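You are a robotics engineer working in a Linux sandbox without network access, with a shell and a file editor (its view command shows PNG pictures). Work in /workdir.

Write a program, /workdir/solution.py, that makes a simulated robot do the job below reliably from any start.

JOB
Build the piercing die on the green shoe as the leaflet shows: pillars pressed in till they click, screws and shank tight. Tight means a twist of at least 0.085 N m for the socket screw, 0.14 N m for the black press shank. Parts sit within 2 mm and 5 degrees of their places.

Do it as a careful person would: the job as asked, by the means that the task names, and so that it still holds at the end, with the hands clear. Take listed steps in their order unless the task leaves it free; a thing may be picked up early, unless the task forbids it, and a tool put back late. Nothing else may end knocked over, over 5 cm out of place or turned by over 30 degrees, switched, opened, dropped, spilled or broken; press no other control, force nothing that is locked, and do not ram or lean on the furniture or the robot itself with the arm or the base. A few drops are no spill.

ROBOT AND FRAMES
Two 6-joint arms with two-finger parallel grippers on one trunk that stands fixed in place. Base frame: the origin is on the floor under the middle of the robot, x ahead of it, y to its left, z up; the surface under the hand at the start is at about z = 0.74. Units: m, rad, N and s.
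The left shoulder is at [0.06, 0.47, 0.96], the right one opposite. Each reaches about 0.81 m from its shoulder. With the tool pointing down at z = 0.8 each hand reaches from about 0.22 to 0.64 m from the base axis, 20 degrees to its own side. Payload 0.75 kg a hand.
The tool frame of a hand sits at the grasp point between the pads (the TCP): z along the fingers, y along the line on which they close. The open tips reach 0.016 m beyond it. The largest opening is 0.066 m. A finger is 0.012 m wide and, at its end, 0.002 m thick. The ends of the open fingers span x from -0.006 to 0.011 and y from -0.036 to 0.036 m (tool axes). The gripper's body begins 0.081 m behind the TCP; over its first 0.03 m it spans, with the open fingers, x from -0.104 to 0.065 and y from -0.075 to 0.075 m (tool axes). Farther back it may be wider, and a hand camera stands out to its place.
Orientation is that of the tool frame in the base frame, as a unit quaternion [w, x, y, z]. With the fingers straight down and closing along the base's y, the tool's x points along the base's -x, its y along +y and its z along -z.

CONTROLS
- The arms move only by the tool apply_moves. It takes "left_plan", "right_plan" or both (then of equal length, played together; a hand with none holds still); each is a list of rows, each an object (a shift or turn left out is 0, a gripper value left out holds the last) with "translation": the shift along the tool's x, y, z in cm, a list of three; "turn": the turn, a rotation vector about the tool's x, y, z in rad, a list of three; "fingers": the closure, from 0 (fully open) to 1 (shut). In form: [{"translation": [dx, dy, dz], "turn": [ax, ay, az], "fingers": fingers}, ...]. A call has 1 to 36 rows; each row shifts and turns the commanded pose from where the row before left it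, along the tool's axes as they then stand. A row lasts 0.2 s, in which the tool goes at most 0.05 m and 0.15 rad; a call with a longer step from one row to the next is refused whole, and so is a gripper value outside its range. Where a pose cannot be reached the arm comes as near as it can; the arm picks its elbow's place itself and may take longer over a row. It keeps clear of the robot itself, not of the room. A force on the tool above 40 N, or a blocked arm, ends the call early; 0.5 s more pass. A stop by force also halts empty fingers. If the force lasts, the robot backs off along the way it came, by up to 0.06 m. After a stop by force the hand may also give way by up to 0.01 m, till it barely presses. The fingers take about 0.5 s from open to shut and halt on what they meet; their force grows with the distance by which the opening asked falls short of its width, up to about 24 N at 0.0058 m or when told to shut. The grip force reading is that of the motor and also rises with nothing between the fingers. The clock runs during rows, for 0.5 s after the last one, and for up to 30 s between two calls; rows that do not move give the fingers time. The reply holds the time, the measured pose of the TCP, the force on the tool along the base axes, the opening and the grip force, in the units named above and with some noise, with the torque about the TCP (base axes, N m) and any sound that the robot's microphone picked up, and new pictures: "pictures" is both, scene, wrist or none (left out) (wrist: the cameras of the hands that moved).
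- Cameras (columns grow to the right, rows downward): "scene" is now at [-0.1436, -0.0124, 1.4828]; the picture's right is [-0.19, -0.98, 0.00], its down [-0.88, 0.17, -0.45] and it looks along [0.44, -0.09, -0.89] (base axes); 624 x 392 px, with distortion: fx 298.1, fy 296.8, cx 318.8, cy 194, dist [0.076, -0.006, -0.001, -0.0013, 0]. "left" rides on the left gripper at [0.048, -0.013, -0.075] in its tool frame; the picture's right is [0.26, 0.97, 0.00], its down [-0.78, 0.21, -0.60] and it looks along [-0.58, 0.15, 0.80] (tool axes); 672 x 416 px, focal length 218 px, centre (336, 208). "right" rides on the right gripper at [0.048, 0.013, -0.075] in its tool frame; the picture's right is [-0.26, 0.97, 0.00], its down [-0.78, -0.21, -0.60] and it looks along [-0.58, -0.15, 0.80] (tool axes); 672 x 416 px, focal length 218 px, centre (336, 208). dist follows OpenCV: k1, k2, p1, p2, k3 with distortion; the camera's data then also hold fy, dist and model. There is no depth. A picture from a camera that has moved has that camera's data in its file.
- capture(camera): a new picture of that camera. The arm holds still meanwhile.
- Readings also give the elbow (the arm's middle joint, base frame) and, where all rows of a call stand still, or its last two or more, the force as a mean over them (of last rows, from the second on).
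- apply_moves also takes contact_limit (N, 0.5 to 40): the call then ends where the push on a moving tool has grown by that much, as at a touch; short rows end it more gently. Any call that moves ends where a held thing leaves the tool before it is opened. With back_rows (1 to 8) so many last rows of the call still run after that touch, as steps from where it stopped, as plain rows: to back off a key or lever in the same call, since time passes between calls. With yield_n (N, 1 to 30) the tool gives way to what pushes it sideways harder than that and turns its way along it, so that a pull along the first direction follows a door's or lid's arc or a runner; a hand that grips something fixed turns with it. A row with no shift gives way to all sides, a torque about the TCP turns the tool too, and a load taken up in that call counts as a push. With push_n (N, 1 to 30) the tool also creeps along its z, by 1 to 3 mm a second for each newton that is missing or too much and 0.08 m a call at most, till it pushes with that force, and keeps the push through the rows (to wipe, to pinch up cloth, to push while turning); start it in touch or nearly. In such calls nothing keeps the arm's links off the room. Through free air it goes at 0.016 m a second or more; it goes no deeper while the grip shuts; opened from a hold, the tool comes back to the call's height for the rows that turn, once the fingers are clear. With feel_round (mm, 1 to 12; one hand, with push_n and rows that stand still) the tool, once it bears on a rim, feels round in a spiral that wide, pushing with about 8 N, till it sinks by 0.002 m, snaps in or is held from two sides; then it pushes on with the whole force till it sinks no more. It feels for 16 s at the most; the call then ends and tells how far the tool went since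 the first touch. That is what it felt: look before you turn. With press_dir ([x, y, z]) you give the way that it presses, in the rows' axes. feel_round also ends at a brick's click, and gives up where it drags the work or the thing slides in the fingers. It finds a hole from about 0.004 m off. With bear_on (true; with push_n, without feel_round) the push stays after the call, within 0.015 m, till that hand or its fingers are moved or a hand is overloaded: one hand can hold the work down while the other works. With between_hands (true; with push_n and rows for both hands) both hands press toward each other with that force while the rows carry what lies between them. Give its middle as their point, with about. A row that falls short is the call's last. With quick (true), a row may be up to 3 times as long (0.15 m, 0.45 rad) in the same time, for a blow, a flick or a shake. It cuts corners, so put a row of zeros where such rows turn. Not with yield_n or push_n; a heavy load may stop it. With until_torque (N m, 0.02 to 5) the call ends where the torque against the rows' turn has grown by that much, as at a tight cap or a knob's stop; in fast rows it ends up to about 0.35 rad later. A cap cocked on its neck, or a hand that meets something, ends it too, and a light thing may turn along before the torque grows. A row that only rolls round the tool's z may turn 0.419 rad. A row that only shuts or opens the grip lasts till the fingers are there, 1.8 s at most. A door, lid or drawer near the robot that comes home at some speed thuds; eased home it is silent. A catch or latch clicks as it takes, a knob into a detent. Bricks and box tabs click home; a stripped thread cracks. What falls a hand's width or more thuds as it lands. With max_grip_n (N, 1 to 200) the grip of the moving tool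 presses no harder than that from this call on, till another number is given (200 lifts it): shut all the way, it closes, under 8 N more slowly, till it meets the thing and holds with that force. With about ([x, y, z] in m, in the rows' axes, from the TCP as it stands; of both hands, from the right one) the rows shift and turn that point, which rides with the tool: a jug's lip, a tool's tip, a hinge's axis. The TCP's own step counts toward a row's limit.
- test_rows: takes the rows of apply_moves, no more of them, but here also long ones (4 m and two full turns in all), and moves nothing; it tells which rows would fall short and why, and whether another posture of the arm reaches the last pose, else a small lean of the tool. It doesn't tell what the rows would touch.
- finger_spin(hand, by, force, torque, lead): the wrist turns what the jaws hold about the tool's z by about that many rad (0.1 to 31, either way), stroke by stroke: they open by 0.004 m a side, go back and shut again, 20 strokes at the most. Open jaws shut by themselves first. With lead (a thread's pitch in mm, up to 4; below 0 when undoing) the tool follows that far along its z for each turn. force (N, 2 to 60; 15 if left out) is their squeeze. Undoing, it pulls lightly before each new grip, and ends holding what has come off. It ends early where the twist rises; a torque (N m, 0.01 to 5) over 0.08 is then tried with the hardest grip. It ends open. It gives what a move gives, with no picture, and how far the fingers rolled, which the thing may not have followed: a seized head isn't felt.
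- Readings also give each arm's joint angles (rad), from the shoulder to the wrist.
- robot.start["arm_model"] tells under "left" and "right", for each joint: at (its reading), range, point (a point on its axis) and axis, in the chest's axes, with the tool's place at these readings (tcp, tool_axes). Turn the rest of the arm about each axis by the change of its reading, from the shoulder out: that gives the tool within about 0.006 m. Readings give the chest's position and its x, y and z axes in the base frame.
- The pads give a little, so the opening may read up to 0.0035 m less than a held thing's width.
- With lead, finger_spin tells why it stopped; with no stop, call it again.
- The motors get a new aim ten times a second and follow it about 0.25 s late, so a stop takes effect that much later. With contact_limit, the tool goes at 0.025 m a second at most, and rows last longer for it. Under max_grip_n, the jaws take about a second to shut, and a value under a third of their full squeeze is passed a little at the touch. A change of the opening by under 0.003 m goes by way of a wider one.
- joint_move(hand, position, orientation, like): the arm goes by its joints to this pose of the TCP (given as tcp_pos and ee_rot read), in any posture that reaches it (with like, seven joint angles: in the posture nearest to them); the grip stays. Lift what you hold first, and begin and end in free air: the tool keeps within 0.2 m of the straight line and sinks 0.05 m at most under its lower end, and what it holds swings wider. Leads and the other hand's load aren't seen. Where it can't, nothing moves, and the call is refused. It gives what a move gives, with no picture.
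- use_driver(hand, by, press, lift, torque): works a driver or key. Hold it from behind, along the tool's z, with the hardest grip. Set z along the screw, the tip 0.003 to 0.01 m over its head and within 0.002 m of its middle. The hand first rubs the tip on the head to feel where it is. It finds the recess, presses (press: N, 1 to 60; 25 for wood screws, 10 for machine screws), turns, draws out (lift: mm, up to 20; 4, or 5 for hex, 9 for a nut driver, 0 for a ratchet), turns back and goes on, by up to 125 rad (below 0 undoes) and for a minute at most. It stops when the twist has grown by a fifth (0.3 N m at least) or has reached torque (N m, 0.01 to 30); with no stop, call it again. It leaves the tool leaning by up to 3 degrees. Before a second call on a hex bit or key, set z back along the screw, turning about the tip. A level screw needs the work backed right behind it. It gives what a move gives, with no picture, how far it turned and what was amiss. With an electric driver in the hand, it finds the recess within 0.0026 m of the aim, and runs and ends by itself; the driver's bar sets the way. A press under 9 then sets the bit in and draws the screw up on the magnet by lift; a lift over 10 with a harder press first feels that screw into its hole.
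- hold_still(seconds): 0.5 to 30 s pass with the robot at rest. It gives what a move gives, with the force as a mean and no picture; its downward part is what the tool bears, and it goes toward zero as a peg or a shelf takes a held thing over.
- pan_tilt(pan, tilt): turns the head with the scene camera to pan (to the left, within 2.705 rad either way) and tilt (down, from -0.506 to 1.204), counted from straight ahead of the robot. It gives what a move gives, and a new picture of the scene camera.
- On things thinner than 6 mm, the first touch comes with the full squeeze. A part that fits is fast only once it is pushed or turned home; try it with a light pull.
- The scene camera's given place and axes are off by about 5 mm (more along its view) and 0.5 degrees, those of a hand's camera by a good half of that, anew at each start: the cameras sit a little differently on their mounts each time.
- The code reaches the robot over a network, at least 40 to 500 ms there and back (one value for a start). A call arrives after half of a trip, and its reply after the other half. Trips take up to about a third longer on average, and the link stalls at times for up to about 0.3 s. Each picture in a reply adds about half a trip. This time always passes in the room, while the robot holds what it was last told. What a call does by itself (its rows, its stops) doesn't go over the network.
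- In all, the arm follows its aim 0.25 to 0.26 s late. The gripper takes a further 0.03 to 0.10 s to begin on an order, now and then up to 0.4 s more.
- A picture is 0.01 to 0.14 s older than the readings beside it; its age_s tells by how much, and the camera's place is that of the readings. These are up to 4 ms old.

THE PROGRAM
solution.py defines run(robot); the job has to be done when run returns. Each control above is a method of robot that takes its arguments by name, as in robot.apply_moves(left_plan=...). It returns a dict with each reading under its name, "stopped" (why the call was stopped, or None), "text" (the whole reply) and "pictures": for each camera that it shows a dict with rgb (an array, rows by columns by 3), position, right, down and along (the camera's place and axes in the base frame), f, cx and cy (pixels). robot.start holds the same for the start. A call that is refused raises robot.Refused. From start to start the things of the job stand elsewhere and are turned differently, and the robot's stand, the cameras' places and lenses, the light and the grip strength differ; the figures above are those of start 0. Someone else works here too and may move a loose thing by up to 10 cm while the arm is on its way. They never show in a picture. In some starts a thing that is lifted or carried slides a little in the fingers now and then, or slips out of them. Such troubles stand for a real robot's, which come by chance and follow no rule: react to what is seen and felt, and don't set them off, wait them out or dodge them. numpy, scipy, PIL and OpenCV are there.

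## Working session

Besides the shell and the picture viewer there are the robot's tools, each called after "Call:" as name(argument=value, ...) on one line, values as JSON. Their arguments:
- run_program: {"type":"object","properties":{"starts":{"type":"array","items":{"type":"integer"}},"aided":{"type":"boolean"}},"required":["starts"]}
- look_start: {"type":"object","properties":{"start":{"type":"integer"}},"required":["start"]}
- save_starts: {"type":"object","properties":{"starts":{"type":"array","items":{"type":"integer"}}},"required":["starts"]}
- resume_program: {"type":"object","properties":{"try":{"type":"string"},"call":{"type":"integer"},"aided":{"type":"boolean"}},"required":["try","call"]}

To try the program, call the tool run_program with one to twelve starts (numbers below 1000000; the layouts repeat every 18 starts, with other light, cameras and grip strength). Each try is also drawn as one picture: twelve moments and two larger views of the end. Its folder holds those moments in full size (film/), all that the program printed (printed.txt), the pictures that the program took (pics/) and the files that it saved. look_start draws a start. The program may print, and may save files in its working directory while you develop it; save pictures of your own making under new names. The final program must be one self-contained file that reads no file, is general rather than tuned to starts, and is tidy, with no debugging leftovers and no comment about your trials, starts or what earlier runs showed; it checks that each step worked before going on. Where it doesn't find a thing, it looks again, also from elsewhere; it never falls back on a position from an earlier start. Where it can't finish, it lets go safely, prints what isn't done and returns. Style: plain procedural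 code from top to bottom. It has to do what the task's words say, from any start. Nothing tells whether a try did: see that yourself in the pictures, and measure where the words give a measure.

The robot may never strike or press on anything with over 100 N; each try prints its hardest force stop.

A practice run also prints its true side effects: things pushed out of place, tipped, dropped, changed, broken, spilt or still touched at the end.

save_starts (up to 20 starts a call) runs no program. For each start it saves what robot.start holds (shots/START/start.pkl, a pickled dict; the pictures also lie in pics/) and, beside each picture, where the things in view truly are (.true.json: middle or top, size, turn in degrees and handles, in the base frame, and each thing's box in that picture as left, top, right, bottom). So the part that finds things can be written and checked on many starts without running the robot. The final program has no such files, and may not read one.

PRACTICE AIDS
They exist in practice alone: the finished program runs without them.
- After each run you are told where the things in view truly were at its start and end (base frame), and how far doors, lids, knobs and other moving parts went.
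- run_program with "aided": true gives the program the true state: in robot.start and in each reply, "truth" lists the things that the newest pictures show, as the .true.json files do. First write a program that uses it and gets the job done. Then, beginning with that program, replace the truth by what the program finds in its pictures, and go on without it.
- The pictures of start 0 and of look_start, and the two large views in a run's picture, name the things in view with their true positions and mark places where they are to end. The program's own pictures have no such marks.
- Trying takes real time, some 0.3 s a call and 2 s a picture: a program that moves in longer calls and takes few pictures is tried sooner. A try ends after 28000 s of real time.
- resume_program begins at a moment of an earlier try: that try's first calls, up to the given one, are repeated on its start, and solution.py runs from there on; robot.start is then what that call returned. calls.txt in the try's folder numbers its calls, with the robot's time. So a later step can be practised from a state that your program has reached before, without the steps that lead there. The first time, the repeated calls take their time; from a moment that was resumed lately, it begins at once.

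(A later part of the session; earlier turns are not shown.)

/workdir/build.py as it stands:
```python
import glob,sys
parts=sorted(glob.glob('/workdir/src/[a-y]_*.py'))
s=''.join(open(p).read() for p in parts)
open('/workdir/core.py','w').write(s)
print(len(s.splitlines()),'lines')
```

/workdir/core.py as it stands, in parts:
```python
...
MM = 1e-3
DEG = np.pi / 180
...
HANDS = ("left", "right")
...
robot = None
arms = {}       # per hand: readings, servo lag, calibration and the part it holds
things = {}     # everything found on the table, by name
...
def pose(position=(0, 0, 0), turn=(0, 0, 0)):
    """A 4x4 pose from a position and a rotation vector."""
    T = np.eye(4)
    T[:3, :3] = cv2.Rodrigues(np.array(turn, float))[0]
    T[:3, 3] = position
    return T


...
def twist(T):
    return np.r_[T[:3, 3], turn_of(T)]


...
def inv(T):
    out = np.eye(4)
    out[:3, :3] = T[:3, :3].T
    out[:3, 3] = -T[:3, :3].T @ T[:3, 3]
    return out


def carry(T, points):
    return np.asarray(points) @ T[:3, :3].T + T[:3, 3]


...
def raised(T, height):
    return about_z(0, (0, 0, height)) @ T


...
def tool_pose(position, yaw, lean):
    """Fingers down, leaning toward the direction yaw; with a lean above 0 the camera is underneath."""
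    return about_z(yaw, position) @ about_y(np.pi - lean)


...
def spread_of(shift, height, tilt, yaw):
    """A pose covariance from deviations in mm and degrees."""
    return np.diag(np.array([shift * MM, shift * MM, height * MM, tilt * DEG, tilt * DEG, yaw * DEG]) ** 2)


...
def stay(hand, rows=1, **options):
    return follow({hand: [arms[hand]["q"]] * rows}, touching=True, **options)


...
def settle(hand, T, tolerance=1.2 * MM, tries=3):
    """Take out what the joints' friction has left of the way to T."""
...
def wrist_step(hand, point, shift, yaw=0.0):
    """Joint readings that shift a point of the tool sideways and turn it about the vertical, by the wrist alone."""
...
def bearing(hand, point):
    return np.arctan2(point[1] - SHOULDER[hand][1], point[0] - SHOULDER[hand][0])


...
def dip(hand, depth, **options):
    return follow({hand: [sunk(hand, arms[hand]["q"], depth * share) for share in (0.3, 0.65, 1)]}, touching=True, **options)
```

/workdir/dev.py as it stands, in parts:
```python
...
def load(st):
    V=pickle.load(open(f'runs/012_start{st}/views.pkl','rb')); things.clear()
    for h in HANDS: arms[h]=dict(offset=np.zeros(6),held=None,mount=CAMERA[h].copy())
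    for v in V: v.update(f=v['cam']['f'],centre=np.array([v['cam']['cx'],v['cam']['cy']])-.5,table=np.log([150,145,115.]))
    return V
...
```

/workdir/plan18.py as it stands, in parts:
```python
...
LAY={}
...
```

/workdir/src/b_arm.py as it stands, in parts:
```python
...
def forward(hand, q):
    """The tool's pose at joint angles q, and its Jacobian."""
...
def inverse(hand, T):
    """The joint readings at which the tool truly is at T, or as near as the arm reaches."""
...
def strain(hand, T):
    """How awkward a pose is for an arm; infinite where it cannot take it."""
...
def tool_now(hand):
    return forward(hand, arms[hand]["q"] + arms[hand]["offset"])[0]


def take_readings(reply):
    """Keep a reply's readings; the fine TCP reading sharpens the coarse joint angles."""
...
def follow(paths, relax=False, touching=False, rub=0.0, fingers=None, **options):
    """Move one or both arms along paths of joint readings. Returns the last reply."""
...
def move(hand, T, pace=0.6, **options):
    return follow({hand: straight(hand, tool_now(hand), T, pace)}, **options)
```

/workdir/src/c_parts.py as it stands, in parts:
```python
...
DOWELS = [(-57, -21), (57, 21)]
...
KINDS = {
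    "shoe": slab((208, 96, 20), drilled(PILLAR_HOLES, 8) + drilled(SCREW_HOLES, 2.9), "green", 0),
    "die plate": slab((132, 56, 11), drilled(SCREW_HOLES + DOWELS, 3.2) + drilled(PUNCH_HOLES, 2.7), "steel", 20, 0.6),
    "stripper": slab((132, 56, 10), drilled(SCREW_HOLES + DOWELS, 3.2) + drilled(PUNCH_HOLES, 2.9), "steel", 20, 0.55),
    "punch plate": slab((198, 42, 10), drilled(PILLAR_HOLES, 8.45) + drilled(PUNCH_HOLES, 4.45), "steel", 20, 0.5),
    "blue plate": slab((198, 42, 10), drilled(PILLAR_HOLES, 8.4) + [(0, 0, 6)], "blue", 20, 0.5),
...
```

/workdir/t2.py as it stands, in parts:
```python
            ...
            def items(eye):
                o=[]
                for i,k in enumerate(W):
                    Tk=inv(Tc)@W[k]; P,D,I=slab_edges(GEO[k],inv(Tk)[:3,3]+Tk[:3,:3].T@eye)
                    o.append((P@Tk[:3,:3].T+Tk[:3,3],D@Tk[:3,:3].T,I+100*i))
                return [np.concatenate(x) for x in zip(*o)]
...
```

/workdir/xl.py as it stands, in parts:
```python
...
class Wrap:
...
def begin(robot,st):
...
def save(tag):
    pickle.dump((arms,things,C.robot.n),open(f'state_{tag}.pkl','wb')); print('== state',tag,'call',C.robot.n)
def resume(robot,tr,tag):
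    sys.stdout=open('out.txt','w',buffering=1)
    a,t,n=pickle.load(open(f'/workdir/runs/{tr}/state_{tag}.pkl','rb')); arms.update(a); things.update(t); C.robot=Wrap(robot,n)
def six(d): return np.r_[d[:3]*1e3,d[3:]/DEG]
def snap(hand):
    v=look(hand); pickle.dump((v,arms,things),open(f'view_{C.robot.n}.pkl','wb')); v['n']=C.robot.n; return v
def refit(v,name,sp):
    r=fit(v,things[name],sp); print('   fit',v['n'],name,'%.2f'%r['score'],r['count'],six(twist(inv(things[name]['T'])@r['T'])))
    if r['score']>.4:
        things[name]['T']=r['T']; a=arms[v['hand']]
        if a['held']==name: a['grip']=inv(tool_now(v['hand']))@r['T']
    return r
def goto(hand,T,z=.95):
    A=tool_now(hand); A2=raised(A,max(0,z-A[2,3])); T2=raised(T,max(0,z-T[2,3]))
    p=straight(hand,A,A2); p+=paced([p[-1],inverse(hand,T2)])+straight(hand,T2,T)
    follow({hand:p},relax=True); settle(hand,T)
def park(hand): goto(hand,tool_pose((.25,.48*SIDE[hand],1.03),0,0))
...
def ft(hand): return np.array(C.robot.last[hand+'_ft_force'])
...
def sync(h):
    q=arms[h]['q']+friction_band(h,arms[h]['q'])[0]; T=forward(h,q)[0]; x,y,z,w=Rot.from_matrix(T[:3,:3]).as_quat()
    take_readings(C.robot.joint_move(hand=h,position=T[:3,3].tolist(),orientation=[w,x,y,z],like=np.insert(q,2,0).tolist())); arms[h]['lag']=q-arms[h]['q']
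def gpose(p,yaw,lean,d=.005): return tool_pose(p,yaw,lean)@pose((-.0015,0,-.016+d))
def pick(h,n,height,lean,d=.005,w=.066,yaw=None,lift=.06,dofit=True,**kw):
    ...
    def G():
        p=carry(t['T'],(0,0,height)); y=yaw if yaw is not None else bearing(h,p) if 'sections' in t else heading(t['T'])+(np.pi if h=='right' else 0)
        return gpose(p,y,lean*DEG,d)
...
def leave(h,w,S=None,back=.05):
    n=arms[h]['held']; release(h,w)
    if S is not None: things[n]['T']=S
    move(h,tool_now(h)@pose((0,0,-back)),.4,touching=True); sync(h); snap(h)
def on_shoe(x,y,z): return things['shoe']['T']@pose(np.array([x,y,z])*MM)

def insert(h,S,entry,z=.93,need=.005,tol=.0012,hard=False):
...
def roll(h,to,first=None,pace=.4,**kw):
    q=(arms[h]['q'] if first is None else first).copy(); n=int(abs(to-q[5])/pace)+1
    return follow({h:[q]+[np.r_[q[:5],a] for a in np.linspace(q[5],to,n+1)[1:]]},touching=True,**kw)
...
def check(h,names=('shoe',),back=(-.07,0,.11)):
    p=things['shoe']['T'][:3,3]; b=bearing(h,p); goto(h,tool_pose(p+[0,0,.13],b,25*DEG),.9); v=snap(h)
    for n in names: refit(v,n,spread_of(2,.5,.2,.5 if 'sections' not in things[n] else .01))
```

View /workdir/v/plan18.png

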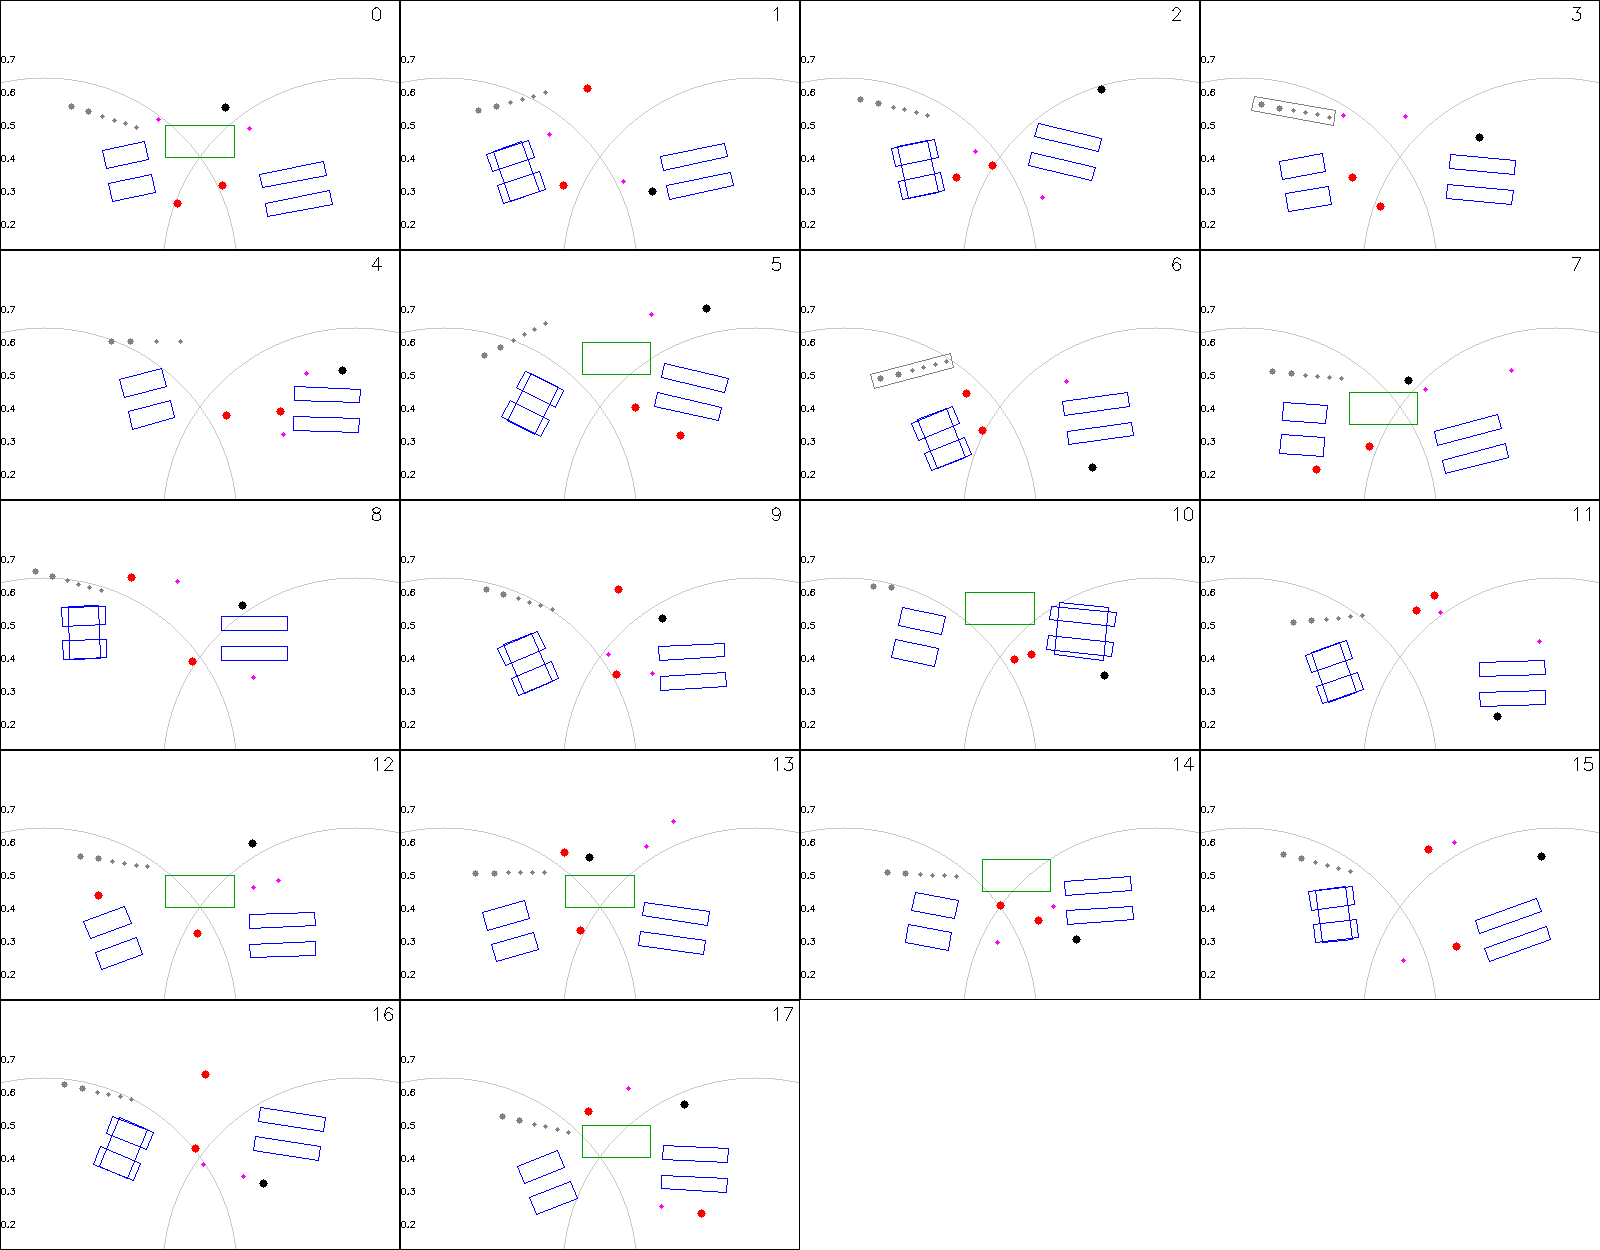

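```bash
cd /workdir; python - <<'E'
from plan18 import *
for s in (5,):
    for t in LAY[s]: print({k:v for k,v in t.items() if k not in('box',)})
E
ls v/*.pkl; ls shots/5/pics
```

```text
{'name': 'bright die plate', 'centre': [0.368, 0.226, 0.765], 'size': [0.132, 0.056, 0.011], 'yaw': -117.0, 'tilt': 0, 'foot_top_z': [0.76, 0.771]}
{'name': 'black stripper plate', 'centre': [0.457, 0.181, 0.765], 'size': [0.132, 0.056, 0.01], 'yaw': -117.0, 'tilt': 0, 'foot_top_z': [0.76, 0.77]}
{'name': 'red die spring', 'centre': [0.317, -0.245, 0.763], 'size': [0.026, 0.026, 0.046], 'yaw': 165.0, 'tilt': 0, 'foot_top_z': [0.74, 0.786]}
{'name': 'red die spring', 'centre': [0.402, -0.109, 0.763], 'size': [0.026, 0.026, 0.046], 'yaw': -48.0, 'tilt': 0, 'foot_top_z': [0.74, 0.786]}
{'name': 'piercing punch', 'centre': [0.605, 0.261, 0.777], 'size': [0.013, 0.013, 0.054], 'yaw': -62.0, 'tilt': 0, 'foot_top_z': [0.75, 0.804]}
{'name': 'piercing punch', 'centre': [0.622, 0.229, 0.777], 'size': [0.013, 0.013, 0.054], 'yaw': -62.0, 'tilt': 0, 'foot_top_z': [0.75, 0.804]}
{'name': 'piercing punch', 'centre': [0.639, 0.197, 0.777], 'size': [0.013, 0.013, 0.054], 'yaw': -62.0, 'tilt': 0, 'foot_top_z': [0.75, 0.804]}
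{'name': 'piercing punch', 'centre': [0.656, 0.165, 0.777], 'size': [0.013, 0.013, 0.054], 'yaw': -62.0, 'tilt': 0, 'foot_top_z': [0.75, 0.804]}
{'name': 'grey punch plate', 'centre': [0.404, -0.266, 0.765], 'size': [0.198, 0.042, 0.01], 'yaw': -103.0, 'tilt': 0, 'foot_top_z': [0.76, 0.77]}
{'name': 'blue pressure plate', 'centre': [0.491, -0.287, 0.765], 'size': [0.198, 0.042, 0.01], 'yaw': -103.0, 'tilt': 0, 'foot_top_z': [0.76, 0.77]}
{'name': 'guide pillar', 'centre': [0.559, 0.349, 0.819], 'size': [0.024, 0.024, 0.11], 'yaw': -62.0, 'tilt': 0, 'foot_top_z': [0.763, 0.874]}
{'name': 'guide pillar', 'centre': [0.584, 0.301, 0.819], 'size': [0.024, 0.024, 0.11], 'yaw': -62.0, 'tilt': 0, 'foot_top_z': [0.763, 0.874]}
{'name': 'socket screw', 'centre': [0.684, -0.156, 0.757], 'size': [0.01, 0.01, 0.034], 'yaw': 168.0, 'tilt': 0, 'foot_top_z': [0.74, 0.774]}
{'name': 'black press shank', 'centre': [0.701, -0.324, 0.765], 'size': [0.025, 0.025, 0.05], 'yaw': -41.0, 'tilt': 0, 'foot_top_z': [0.74, 0.789]}
{'name': 'plate rest', 'centre': [0.413, 0.204, 0.75], 'size': [0.092, 0.16, 0.02], 'yaw': -117.0, 'tilt': 0, 'foot_top_z': [0.74, 0.76]}
{'name': 'green die shoe', 'centre': [0.549, -0.05, 0.762], 'size': [0.208, 0.096, 0.044], 'yaw': -90.0, 'tilt': 0, 'foot_top_z': [0.74, 0.784]}
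v/cal0.pkl
v/cal1.pkl
v/cal10.pkl
v/cal12.pkl
v/cal13.pkl
v/cal16.pkl
v/cal2.pkl
v/cal4.pkl
v/cal5.pkl
v/cal6.pkl
v/cal7.pkl
v/cal8.pkl
v/calb0.pkl
v/calb1.pkl
v/calb10.pkl
v/calb12.pkl
v/calb13.pkl
v/calb16.pkl
v/calb2.pkl
v/calb4.pkl
v/calb5.pkl
v/calb6.pkl
v/calb7.pkl
v/calb8.pkl
v/sight.pkl
000_left.json
000_left.png
000_left.true.json
000_right.json
000_right.png
000_right.true.json
000_scene.json
000_scene.png
000_scene.true.json
```

```bash
cd /workdir; sed -i 's/"shoe": slab((208, 96, 20)/"shoe": slab((208, 96, 22)/' src/c_parts.py; python build.py; cat > solution.py <<'E'
import sys; sys.path.insert(0,'/workdir')
from xl import *
def truth(r,n):
    return [(t['centre'],t['yaw'],t['tilt'],{k:v for k,v in t.items() if k not in('name','centre','yaw','tilt','size','box','foot_top_z')}) for t in r.get('truth',{}) if n in t['name']] if isinstance(r.get('truth'),list) else r.get('truth')
def drag(robot):
    begin(robot,10); things['shoe'].update(KINDS['shoe']); G={}
    for h,d in zip(HANDS,DOWELS):
        p=on_shoe(*d,36)[:3,3]; lean=[l for l in range(10,60,5) if strain(h,gpose(p,bearing(h,p),l*DEG)@pose((0,0,-.04)))<1.5][0]
        G[h]=gpose(p,bearing(h,p),lean*DEG); print(h,lean)
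        goto(h,G[h]@pose((0,0,-.04))); stay(h,1,fingers=.03); v=snap(h); refit(v,'shoe',spread_of(2,.5,.2,.5))
        p=on_shoe(*d,36)[:3,3]; G[h]=gpose(p,bearing(h,p),lean*DEG)
        move(h,G[h],.4,relax=True); settle(h,G[h],1*MM); print(six(twist(inv(G[h])@tool_now(h)))); print(stay(h,1,fingers=0)[h+'_opening']); snap(h)
    for k in range(2):
        N=12; sh=np.cumsum(np.minimum(np.minimum(np.arange(N)+1,N-np.arange(N)),3)); sh=sh/sh[-1]
        P={h:[inverse(h,pose((-.035*(k+s),0,0))@G[h]) for s in sh] for h in HANDS}
        r=follow(P,touching=True)
        for h in HANDS: print(h,six(twist(inv(pose((-.035*(k+1),0,0))@G[h])@tool_now(h))),(tool_now(h)-G[h])[:3,3]*1e3,r[h+'_ft_force'],r[h+'_opening'])
    things['shoe']['T']=pose(np.mean([(tool_now(h)-G[h])[:3,3]*[1,1,0] for h in HANDS],0))@things['shoe']['T']
    for h in HANDS:
        stay(h,1,fingers=.03); move(h,tool_now(h)@pose((0,0,-.05)),.4,touching=True); sync(h); v=snap(h); refit(v,'shoe',spread_of(4,.5,.2,2)); park(h)
def screw(robot):
    resume(robot,'020_start7','screw0'); h='right'; n='screw 0'; t=things[n]; s=1
    for k in things.values(): k.update(KINDS[k['kind']])
    things['stripper']['T'][2,3]=.773; things['die plate']['T'][2,3]=.762; t['T'][2,3]=.7615
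    p=carry(t['T'],(0,0,.034)); G=lambda: tool_pose(carry(t['T'],(0,0,.034)),bearing(h,p),0)@pose((0,0,-.016+.004))
    H=raised(G(),.02); q=inverse(h,H); q[5]=-2.6; H=forward(h,q+arms[h]['offset'])[0]
    goto(h,raised(G(),.02),.85); roll(h,-2.6,fingers=.02); sync(h); settle(h,H); v=snap(h); print(truth(C.robot.last,'screw')); refit(v,'stripper',spread_of(1.5,.3,.2,.5)); refit(v,n,spread_of(1.5,.3,.3,.01))
    move(h,raised(H,-.018),.3); trim_=lambda: follow({h:[wrist_step(h,carry(tool_now(h),(0,0,.012)),p-carry(tool_now(h),(0,0,.012)))]},touching=True)
    err=lambda: (carry(tool_now(h),(0,0,.016))-[*p[:2],.783])*1e3
    print('at',err()); trim_(); print('trim',err())
    z=.7915
    for k in range(12):
        low=carry(tool_now(h),(0,0,.016))[2]-max(z,.7848)
        if low>.0005: dip(h,low)
        e=err(); r=roll(h,2.6*s,fingers=0); e1=err(); z-=.0008
        print('stroke',k,'%.1f s'%r['time_s'],e,e1,r[h+'_opening'],r[h+'_wrist_torque'],r[h+'_ft_force'])
        r=roll(h,-2.6*s,fingers=.02); v=snap(h); print('    ',err(),truth(C.robot.last,'screw'),C.robot.last[h+'_wrist_torque']); 
        if np.hypot(*err()[:2])>1.5: trim_()
    move(h,raised(tool_now(h),.04),.4,touching=True); sync(h); check(h,('shoe','stripper',n))
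def run(robot):
    (screw if robot.start['time_s']>1 else drag)(robot)
E
```

```text
649 lines
```

Call:
run_program(starts=[10])

```text
start 10: the program ran to its end; ended at 90 s after 39 calls; force stops 0; side effects: pd shoe was pushed out of place; picture: runs/025_start10/film.png
truly, at the start (base frame, m): bright die plate middle [0.415, 0.258, 0.765], turned -103.0 degrees; black stripper plate middle [0.512, 0.236, 0.765], turned -103.0 degrees; red die spring middle [0.396, -0.044, 0.763], turned -73.0 degrees; red die spring middle [0.411, -0.096, 0.763], turned -118.0 degrees; grey punch plate middle [0.436, -0.242, 0.765], turned -96.0 degrees; blue pressure plate middle [0.526, -0.252, 0.765], turned -96.0 degrees; guide pillar middle [0.618, 0.384, 0.819], turned -95.0 degrees; guide pillar middle [0.613, 0.329, 0.819], turned -95.0 degrees; black press shank middle [0.348, -0.316, 0.765], turned 151.0 degrees; steel wire length middle [0.456, 0.905, 0.766], turned -90.0 degrees; wire rest middle [0.456, 0.905, 0.753], turned -90.0 degrees; plate rest middle [0.481, -0.247, 0.75], turned -96.0 degrees; green die shoe middle [0.549, 0.0, 0.762], turned -90.0 degrees; knurled thumb nut middle [0.524, 0.955, 0.747], turned -90.0 degrees
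truly, at the end (base frame, m): bright die plate middle [0.415, 0.258, 0.765], turned -103.0 degrees; black stripper plate middle [0.512, 0.236, 0.765], turned -103.0 degrees; red die spring middle [0.396, -0.044, 0.763], turned -73.0 degrees; red die spring middle [0.411, -0.096, 0.763], turned -118.0 degrees; piercing punch middle [0.606, 0.249, 0.777], turned -95.0 degrees; piercing punch middle [0.603, 0.213, 0.777], turned -95.0 degrees; piercing punch middle [0.6, 0.177, 0.777], turned -95.0 degrees; grey punch plate middle [0.436, -0.242, 0.765], turned -96.0 degrees; blue pressure plate middle [0.526, -0.252, 0.765], turned -96.0 degrees; guide pillar middle [0.618, 0.384, 0.819], turned -95.0 degrees; socket screw middle [0.433, 0.054, 0.757], turned 55.0 degrees; guide pillar middle [0.613, 0.329, 0.819], turned -95.0 degrees; socket screw middle [0.433, 0.041, 0.757], turned 143.0 degrees; black press shank middle [0.348, -0.316, 0.765], turned 151.0 degrees; plate rest middle [0.463, 0.247, 0.75], turned -103.0 degrees; plate rest middle [0.481, -0.247, 0.75], turned -96.0 degrees
```

Call:
resume_program(try="020_start7", call=101, aided=true)

```text
start 7: the program ran to its end; ended at 323 s after 64 calls; force stops 0; side effects: none; picture: runs/026_start7/film.png
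truly, at the start (base frame, m): bright die plate middle [0.286, 0.296, 0.765], turned -94.0 degrees; black stripper plate middle [0.385, 0.289, 0.765], turned -94.0 degrees; red die spring middle [0.215, 0.253, 0.763], turned 137.0 degrees; red die spring middle [0.282, 0.091, 0.763], turned -173.0 degrees; piercing punch middle [0.5, 0.286, 0.777], turned -97.0 degrees; piercing punch middle [0.496, 0.25, 0.777], turned -97.0 degrees; piercing punch middle [0.492, 0.214, 0.777], turned -97.0 degrees; piercing punch middle [0.488, 0.178, 0.777], turned -97.0 degrees; grey punch plate middle [0.246, -0.229, 0.765], turned -75.0 degrees; blue pressure plate middle [0.333, -0.205, 0.765], turned -75.0 degrees; guide pillar middle [0.512, 0.385, 0.819], turned -97.0 degrees; socket screw middle [0.515, -0.337, 0.757], turned -26.0 degrees; guide pillar middle [0.506, 0.33, 0.819], turned -97.0 degrees; socket screw middle [0.455, -0.078, 0.757], turned -104.0 degrees; black press shank middle [0.483, -0.025, 0.765], turned 31.0 degrees; green die shoe middle [0.399, 0.05, 0.762], turned -90.0 degrees
truly, at the end (base frame, m): bright die plate middle [0.392, 0.042, 0.767], turned -92.0 degrees; black stripper plate middle [0.392, 0.042, 0.778], turned -92.0 degrees; red die spring middle [0.215, 0.253, 0.763], turned 137.0 degrees; red die spring middle [0.282, 0.091, 0.763], turned -173.0 degrees; piercing punch middle [0.5, 0.286, 0.777], turned -97.0 degrees; piercing punch middle [0.496, 0.25, 0.777], turned -97.0 degrees; piercing punch middle [0.492, 0.214, 0.777], turned -97.0 degrees; piercing punch middle [0.488, 0.178, 0.777], turned -97.0 degrees; grey punch plate middle [0.246, -0.229, 0.765], turned -75.0 degrees; blue pressure plate middle [0.333,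 -0.205, 0.765], turned -75.0 degrees; guide pillar middle [0.512, 0.385, 0.819], turned -97.0 degrees; guide pillar middle [0.506, 0.33, 0.819], turned -97.0 degrees; black press shank middle [0.483, -0.025, 0.765], turned 31.0 degrees; green die shoe middle [0.392, 0.042, 0.762], turned -92.0 degrees; drilled block middle [0.5, 0.286, 0.76], turned -97.0 degrees; plate rest middle [0.335, 0.292, 0.75], turned -94.0 degrees
```

```bash
cd /workdir; cat runs/025_start10/out.txt | cut -c1-200; cat runs/026_start7/out.txt | cut -c1-260; ls runs/025_start10/film
```

```text
left 15
   fit 8 shoe 0.90 254 [-0.18 -1.13 -0.83  0.01 -0.03 -0.12]
[ 0.44  0.13  2.84  0.06 -0.06 -0.23]
0.0056
right 20
   fit 21 shoe 0.83 267 [ 0.37  0.53  0.44  0.1  -0.05  0.02]
[ 0.8  -0.59  0.06  0.2   0.12 -0.  ]
0.0058
left [-1.32  5.2   2.66 -0.19 -0.47 -0.37] [-30.07   2.58  -2.23] [22.7, -18.5, -7.0] 0.0056
right [-3.58 -1.22 -1.26  0.2  -0.73 -0.  ] [-31.95   0.88   2.4 ] [19.6, 16.3, -4.3] 0.0058
left [-1.23  5.27  2.02 -0.49 -0.42 -0.62] [-65.22   2.8   -1.63] [20.8, -16.8, -6.0] 0.0056
right [-3.34 -2.04 -1.38 -0.06 -0.72  0.01] [-66.64   0.08   2.43] [17.9, 16.5, -4.7] 0.0058
   fit 32 shoe 0.89 280 [ 0.13  0.33 -0.33  0.01 -0.01 -0.97]
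   fit 38 shoe 0.79 296 [ 0.99 -1.   -0.24  0.01  0.06 -0.54]
[([0.378, -0.007, 0.778], 16.0, 0, {}), ([0.455, -0.078, 0.757], -104.0, 0, {})]
   fit 111 stripper 0.82 334 [-0.1   0.21 -0.35  0.05 -0.09  0.1 ]
   fit 111 screw 0 0.74 34 [-0.08  1.15 -0.02 -0.02 -0.   -0.  ]
at [-0.62 -0.67  9.5 ]
trim [ 0.69 -0.37  8.01]
stroke 0 206.0 s [ 0.69 -0.37  8.01] [ 0.36 -0.09  7.3 ] 0.0088 [0.02, 0.06, 0.04] [-5.7, -8.9, -0.3]
     [-0.48 -1.01  5.08] [([0.378, -0.007, 0.777], 78.0, 0, {}), ([0.455, -0.078, 0.757], -104.0, 0, {})] [-0.18, 0.19, -0.02]
stroke 1 215.1 s [-0.48 -1.01  5.08] [-0.12 -1.95  3.47] 0.0087 [-0.19, 0.11, 0.0] [7.3, 13.6, 5.4]
     [-0.53 -3.44  2.41] [([0.378, -0.008, 0.776], 140.0, 0, {})] [0.04, 0.0, 0.02]
stroke 2 224.9 s [-1.05 -0.63  2.5 ] [-0.2  -1.06  1.5 ] 0.0086 [0.24, -0.35, 0.07] [-12.9, -19.1, 0.3]
     [-0.89 -1.41  2.78] [([0.378, -0.008, 0.775], -154.0, 0, {})] [0.22, -0.13, 0.01]
stroke 3 234.9 s [-0.78 -1.2   2.99] [-0.04 -1.5   2.27] 0.009 [0.25, -0.3, -0.01] [-1.1, -3.1, 0.3]
     [-1.6  -1.51  1.57] [([0.378, -0.008, 0.775], -91.0, 0, {})] [0.27, -0.08, -0.02]
stroke 4 244.9 s [-0.39 -0.08  1.9 ] [-0.05 -0.02  1.01] 0.0087 [0.14, -0.04, 0.0] [-9.1, -13.4, 0.2]
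     [0.12 0.15 2.1 ] [([0.378, -0.008, 0.774], -26.0, 0, {}), ([0.455, -0.078, 0.757], -104.0, 0, {})] [0.01, 0.03, 0.0]
stroke 5 253.9 s [0.12 0.15 2.1 ] [-0.17 -0.18  1.29] 0.0087 [-0.05, 0.06, 0.01] [1.8, 0.5, 1.1]
     [-0.95 -1.49  1.36] [([0.377, -0.008, 0.773], 40.0, 0, {})] [-0.16, 0.09, -0.04]
stroke 6 263.2 s [-0.89  0.48  0.91] [-0.08 -0.43  0.91] 0.0084 [0.18, -0.18, 0.07] [-4.2, -6.3, -0.1]
     [-0.12 -0.7   2.29] [([0.377, -0.008, 0.772], 107.0, 0, {}), ([0.455, -0.078, 0.757], -104.0, 0, {})] [-0.22, 0.18, 0.01]
stroke 7 272.3 s [-0.12 -0.7   2.29] [-0.59  5.3   2.34] 0.0002 [0.39, -0.21, 0.06] [0.1, 1.8, -4.4]
     [-1.47  2.23  1.73] [([0.376, -0.009, 0.772], -9.0, 0, {})] [0.28, -0.17, 0.04]
   # 143 apply_moves stopped in row 7 (right hand): the held thing left the tool; the commanded pose is now the measured one []
stroke 8 280.0 s [-0.78 -1.33  1.93] [ 4.95 -8.21  1.33] 0.0 [0.05, -0.02, -0.02] [-6.9, -10.0, -1.0]
     [ 8.33 -6.    1.96] [([0.376, -0.009, 0.772], -9.0, 0, {}), ([0.455, -0.078, 0.757], -104.0, 0, {})] [-0.27, 0.05, 0.0]
   # 147 apply_moves stopped in row 6 (right hand): the held thing left the tool; the commanded pose is now the measured one []
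stroke 9 285.5 s [1.   1.68 2.2 ] [2.38 3.72 3.59] 0.0 [-0.11, 0.06, -0.01] [-4.0, -3.8, -1.0]
     [3.34 2.77 2.86] [([0.373, -0.014, 0.772], -10.0, 0, {}), ([0.455, -0.078, 0.757], -104.0, 0, {})] [0.22, -0.13, -0.04]
stroke 10 294.5 s [ 0.83 -0.62  3.55] [ 3.53 -1.81  3.06] 0.0002 [0.05, -0.05, 0.03] [3.8, 3.7, -2.5]
     [ 3.95 -0.36  6.59] [([0.369, -0.014, 0.772], -11.0, 0, {}), ([0.455, -0.078, 0.757], -104.0, 0, {})] [-0.23, 0.15, 0.0]
stroke 11 305.8 s [ 1.   -1.04  4.4 ] [2.42 0.74 8.04] 0.0 [-0.17, 0.09, 0.02] [5.0, 6.8, -0.5]
     [ 1.68 -0.21  6.82] [([0.369, -0.014, 0.772], -11.0, 0, {}), ([0.455, -0.078, 0.757], -104.0, 0, {})] [0.27, -0.15, -0.06]
   fit 165 shoe 0.96 129 [ 7.34 -6.01 -1.24 -0.04 -0.04 -1.78]
   fit 165 stripper 0.68 198 [ 6.78 -6.88 -0.09 -0.02  0.06 -0.89]
   fit 165 screw 0 0.00 0 [0. 0. 0. 0. 0. 0.]
00_0s.png
01_12s.png
02_18s.png
03_23s.png
04_36s.png
05_43s.png
06_56s.png
07_62s.png
08_74s.png
09_80s.png
10_90s.png
11_90s.png
```

View /workdir/runs/025_start10/film.png

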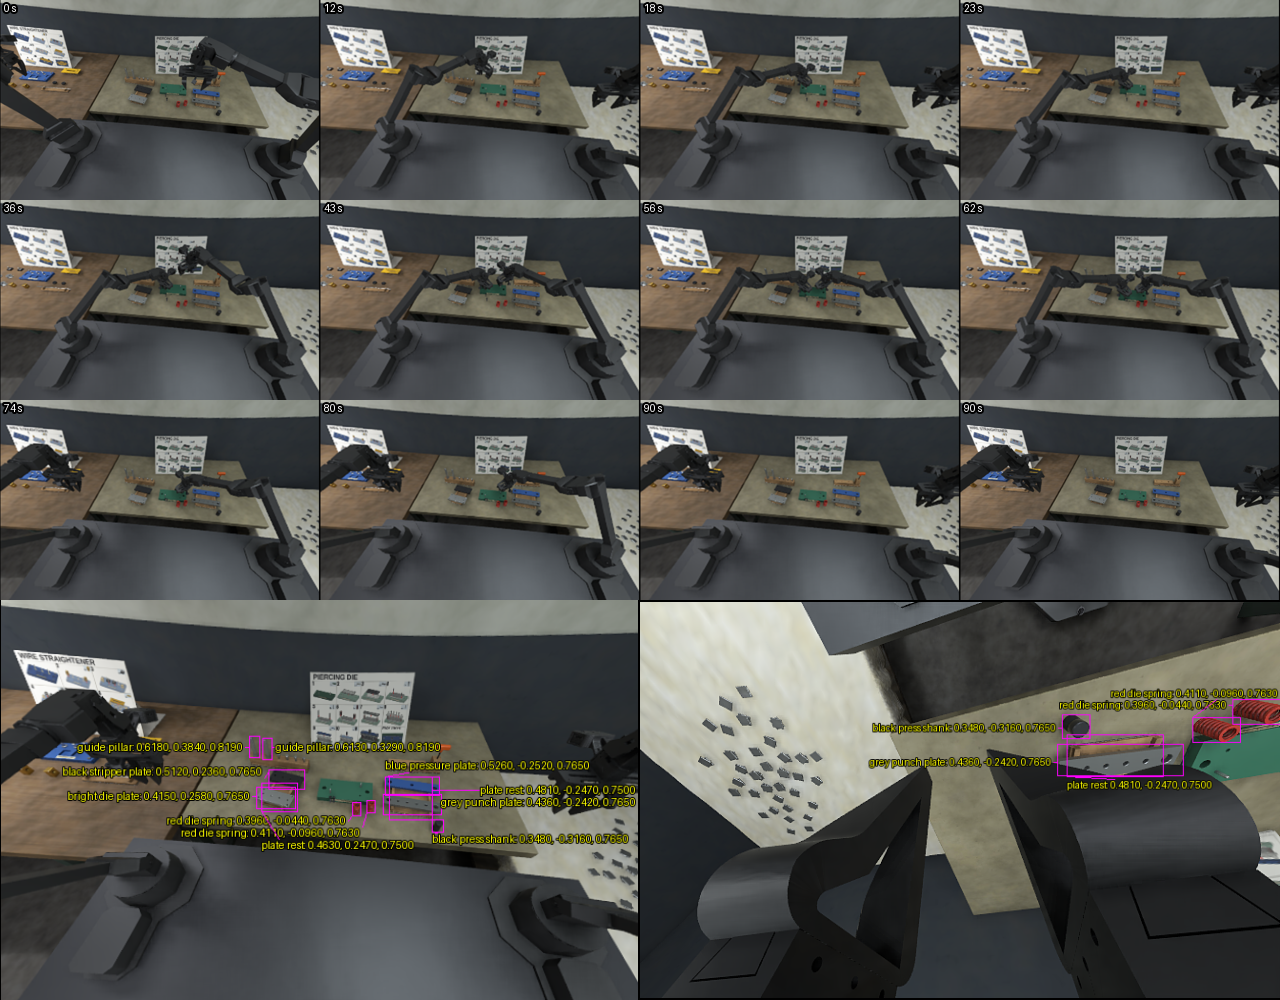

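```bash
cd /workdir
sed -n 30,45p runs/026_start7/calls.txt; grep -n "" runs/026_start7/calls.txt | sed -n 128,145p
cat > solution.py <<'E'
import sys; sys.path.insert(0,'/workdir')
from xl import *
def truth(n,r=None):
    r=r or C.robot.last
    return [(t['centre'],t['yaw'],t['tilt']) for t in r.get('truth',[]) if n in t['name']]
def screw(robot):
    resume(robot,'020_start7','screw0'); h='right'; n='screw 0'; t=things[n]; s=1; take_readings(robot.start); sync(h); p=t['T'][:3,3]
    err=lambda: (carry(tool_now(h),(0,0,.016))-[*p[:2],.783])*1e3
    print(err(),arms[h]['q'])
    for k in range(7):
        q0=arms[h]['q'][5]; r=roll(h,q0+.7,fingers=0,pace=.2,until_torque=.05); print('short',k,'%.2f'%(arms[h]['q'][5]-q0),err(),r[h+'_opening'],r[h+'_wrist_torque'],arms[h]['lag']*1e3)
        stay(h,1,fingers=.018); v=snap(h); print('    ',err(),truth('screw')[:1],C.robot.last[h+'_wrist_torque'])
        if np.hypot(*err()[:2])>1.5: follow({h:[wrist_step(h,carry(tool_now(h),(0,0,.012)),p-carry(tool_now(h),(0,0,.012)))]},touching=True)
    for tq in (.09,.12,.16,.25):
        roll(h,-1,fingers=.018); 
        if np.hypot(*err()[:2])>1.5: follow({h:[wrist_step(h,carry(tool_now(h),(0,0,.012)),p-carry(tool_now(h),(0,0,.012)))]},touching=True)
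        r=C.robot.finger_spin(hand=h,by=1.0,force=30,torque=tq,lead=1); take_readings(r); sync(h); v=snap(h); print('spin',tq,err(),arms[h]['q'][5],truth('screw')[:1],r[h+'_opening'])
def rest(robot):
    resume(robot,'020_start7','pillar')
    for k in things.values(): k.update(KINDS[k['kind']])
    things['stripper']['T']=on_shoe(0,0,33); things['die plate']['T']=on_shoe(0,0,22); things['pillar 1']['T']=on_shoe(-83,0,5.5); things['shoe']['T'][2,3]=.74
    h='left'
    n='pillar 0'; pick(h,n,.06,25,d=.012,w=.034,lift=.04); S=on_shoe(83,0,5.5); insert(h,S,.0165,z=.97,hard=True)
    for dd in (.008,.012,.016):
        r=dip(h,dd); print(dd,(things[n]['T'][2,3]-S[2,3])*1e3,ft(h))
    leave(h,.034,S,back=.07); print(truth('pillar')); save('pillar2')
    n='spring 0'; pick(h,n,.036,5,d=.008,w=.045); S=on_shoe(-83,0,27); insert(h,S,.089,z=.97); leave(h,.045,S,back=.08); print(truth('spring')); park(h); save('spring0')
    h='right'; n='spring 1'; pick(h,n,.036,20,d=.008,w=.045); S=on_shoe(83,0,27); insert(h,S,.089,z=.97); leave(h,.045,S,back=.08); print(truth('spring')); save('spring1')
    n='punch plate'; pick(h,n,.0075,10); S=on_shoe(0,0,73); insert(h,S,.043,z=.9); leave(h,.06,S,back=.07); print(truth('grey')); check(h,('shoe',n)); park(h); save('grey')
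def run(robot):
    (screw if robot.start['time_s']>250 and robot.start['right_tcp_pos'][2]<.9 else rest)(robot)
E
tail -2 runs/020_start7/calls.txt; python - <<'E'
import pickle
a,t,n=pickle.load(open('/workdir/runs/020_start7/state_pillar.pkl','rb')); print(n,{k:x['T'][:3,3].round(3).tolist() for k,x in t.items()})
E
```

```text
30 53.2 s apply_moves
31 54.4 s apply_moves
32 59.0 s apply_moves
33 60.6 s apply_moves
34 61.7 s apply_moves
35 62.5 s apply_moves
36 64.3 s apply_moves
37 66.8 s apply_moves
38 67.6 s joint_move
39 68.4 s apply_moves
40 73.0 s apply_moves
41 74.2 s apply_moves
42 75.0 s apply_moves
43 81.6 s apply_moves
44 82.8 s apply_moves
45 83.6 s apply_moves
128:128 240.9 s apply_moves
129:129 244.9 s apply_moves
130:130 249.2 s apply_moves
131:131 250.0 s apply_moves
132:132 253.9 s apply_moves
133:133 257.7 s apply_moves
134:134 258.5 s apply_moves
135:135 259.4 s apply_moves
136:136 263.2 s apply_moves
137:137 267.5 s apply_moves
138:138 268.4 s apply_moves
139:139 272.3 s apply_moves
140:140 276.2 s apply_moves
141:141 277.0 s apply_moves
142:142 277.8 s apply_moves
143:143 280.0 s apply_moves
144:144 281.9 s apply_moves
145:145 282.7 s apply_moves
149 296.3 s apply_moves
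150 297.1 s apply_moves
150 {'shoe': [0.402, 0.053, 0.741], 'die plate': [0.402, 0.052, 0.761], 'stripper': [0.402, 0.052, 0.772], 'punch plate': [0.251, -0.226, 0.76], 'blue plate': [0.338, -0.202, 0.76], 'screw 0': [0.382, -0.005, 0.761], 'screw 1': [0.459, -0.075, 0.74], 'pillar 0': [0.516, 0.388, 0.763], 'pillar 1': [0.401, 0.135, 0.745], 'spring 0': [0.219, 0.256, 0.74], 'spring 1': [0.286, 0.094, 0.74], 'punch 0': [0.504, 0.289, 0.75], 'punch 1': [0.5, 0.253, 0.75], 'punch 2': [0.496, 0.217, 0.75], 'punch 3': [0.492, 0.181, 0.75], 'shank 0': [0.487, -0.022, 0.74]}
```

Call:
resume_program(try="026_start7", call=138, aided=true)

```text
start 7: the program ran to its end; ended at 330 s after 44 calls; force stops 0; side effects: none; picture: runs/027_start7/film.png
truly, at the start (base frame, m): bright die plate middle [0.286, 0.296, 0.765], turned -94.0 degrees; black stripper plate middle [0.385, 0.289, 0.765], turned -94.0 degrees; red die spring middle [0.215, 0.253, 0.763], turned 137.0 degrees; red die spring middle [0.282, 0.091, 0.763], turned -173.0 degrees; piercing punch middle [0.5, 0.286, 0.777], turned -97.0 degrees; piercing punch middle [0.496, 0.25, 0.777], turned -97.0 degrees; piercing punch middle [0.492, 0.214, 0.777], turned -97.0 degrees; piercing punch middle [0.488, 0.178, 0.777], turned -97.0 degrees; grey punch plate middle [0.246, -0.229, 0.765], turned -75.0 degrees; blue pressure plate middle [0.333, -0.205, 0.765], turned -75.0 degrees; guide pillar middle [0.512, 0.385, 0.819], turned -97.0 degrees; socket screw middle [0.515, -0.337, 0.757], turned -26.0 degrees; guide pillar middle [0.506, 0.33, 0.819], turned -97.0 degrees; socket screw middle [0.455, -0.078, 0.757], turned -104.0 degrees; black press shank middle [0.483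, -0.025, 0.765], turned 31.0 degrees; green die shoe middle [0.399, 0.05, 0.762], turned -90.0 degrees
truly, at the end (base frame, m): bright die plate middle [0.398, 0.049, 0.767], turned -90.0 degrees; black stripper plate middle [0.398, 0.049, 0.778], turned -90.0 degrees; red die spring middle [0.215, 0.253, 0.763], turned 137.0 degrees; red die spring middle [0.282, 0.091, 0.763], turned -173.0 degrees; piercing punch middle [0.5, 0.286, 0.777], turned -97.0 degrees; piercing punch middle [0.496, 0.25, 0.777], turned -97.0 degrees; piercing punch middle [0.492, 0.214, 0.777], turned -97.0 degrees; piercing punch middle [0.488, 0.178, 0.777], turned -97.0 degrees; grey punch plate middle [0.246, -0.229, 0.765], turned -75.0 degrees; blue pressure plate middle [0.333, -0.205, 0.765], turned -75.0 degrees; guide pillar middle [0.512, 0.385, 0.819], turned -97.0 degrees; socket screw middle [0.377, -0.008, 0.772], turned -40.0 degrees; guide pillar middle [0.506, 0.33, 0.819], turned -97.0 degrees; black press shank middle [0.483, -0.025, 0.765], turned 31.0 degrees; green die shoe middle [0.398, 0.049, 0.762], turned -90.0 degrees; plate rest middle [0.29, -0.217, 0.75], turned -75.0 degrees
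```

Call:
resume_program(try="020_start7", call=150, aided=true)

```text
start 7: the program ran to its end; ended at 580 s after 141 calls; force stops 3, the hardest at 40 N; side effects: none; picture: runs/028_start7/film.png
truly, at the start (base frame, m): bright die plate middle [0.286, 0.296, 0.765], turned -94.0 degrees; black stripper plate middle [0.385, 0.289, 0.765], turned -94.0 degrees; red die spring middle [0.215, 0.253, 0.763], turned 137.0 degrees; red die spring middle [0.282, 0.091, 0.763], turned -173.0 degrees; piercing punch middle [0.5, 0.286, 0.777], turned -97.0 degrees; piercing punch middle [0.496, 0.25, 0.777], turned -97.0 degrees; piercing punch middle [0.492, 0.214, 0.777], turned -97.0 degrees; piercing punch middle [0.488, 0.178, 0.777], turned -97.0 degrees; grey punch plate middle [0.246, -0.229, 0.765], turned -75.0 degrees; blue pressure plate middle [0.333, -0.205, 0.765], turned -75.0 degrees; guide pillar middle [0.512, 0.385, 0.819], turned -97.0 degrees; socket screw middle [0.515, -0.337, 0.757], turned -26.0 degrees; guide pillar middle [0.506, 0.33, 0.819], turned -97.0 degrees; socket screw middle [0.455, -0.078, 0.757], turned -104.0 degrees; black press shank middle [0.483, -0.025, 0.765], turned 31.0 degrees; green die shoe middle [0.399, 0.05, 0.762], turned -90.0 degrees
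truly, at the end (base frame, m): bright die plate middle [0.399, 0.049, 0.767], turned -90.0 degrees; black stripper plate middle [0.399, 0.049, 0.778], turned -90.0 degrees; red die spring middle [0.215, 0.253, 0.763], turned 137.0 degrees; red die spring middle [0.399, -0.033, 0.789], turned 171.0 degrees; piercing punch middle [0.5, 0.286, 0.777], turned -97.0 degrees; piercing punch middle [0.496, 0.25, 0.777], turned -97.0 degrees; piercing punch middle [0.492, 0.214, 0.777], turned -97.0 degrees; piercing punch middle [0.488, 0.178, 0.777], turned -97.0 degrees; grey punch plate middle [0.399, 0.049, 0.812], turned -90.0 degrees; blue pressure plate middle [0.333, -0.205, 0.765], turned -75.0 degrees; guide pillar middle [0.399, -0.033, 0.8], turned -141.0 degrees; guide pillar middle [0.399, 0.132, 0.8], turned -123.0 degrees; black press shank middle [0.483, -0.025, 0.765], turned 31.0 degrees; orange hex key middle [0.439, -0.343, 0.809], turned -96.0 degrees; plate rest middle [0.335, 0.292, 0.75], turned -94.0 degrees; plate rest middle [0.29, -0.217, 0.75], turned -75.0 degrees
```

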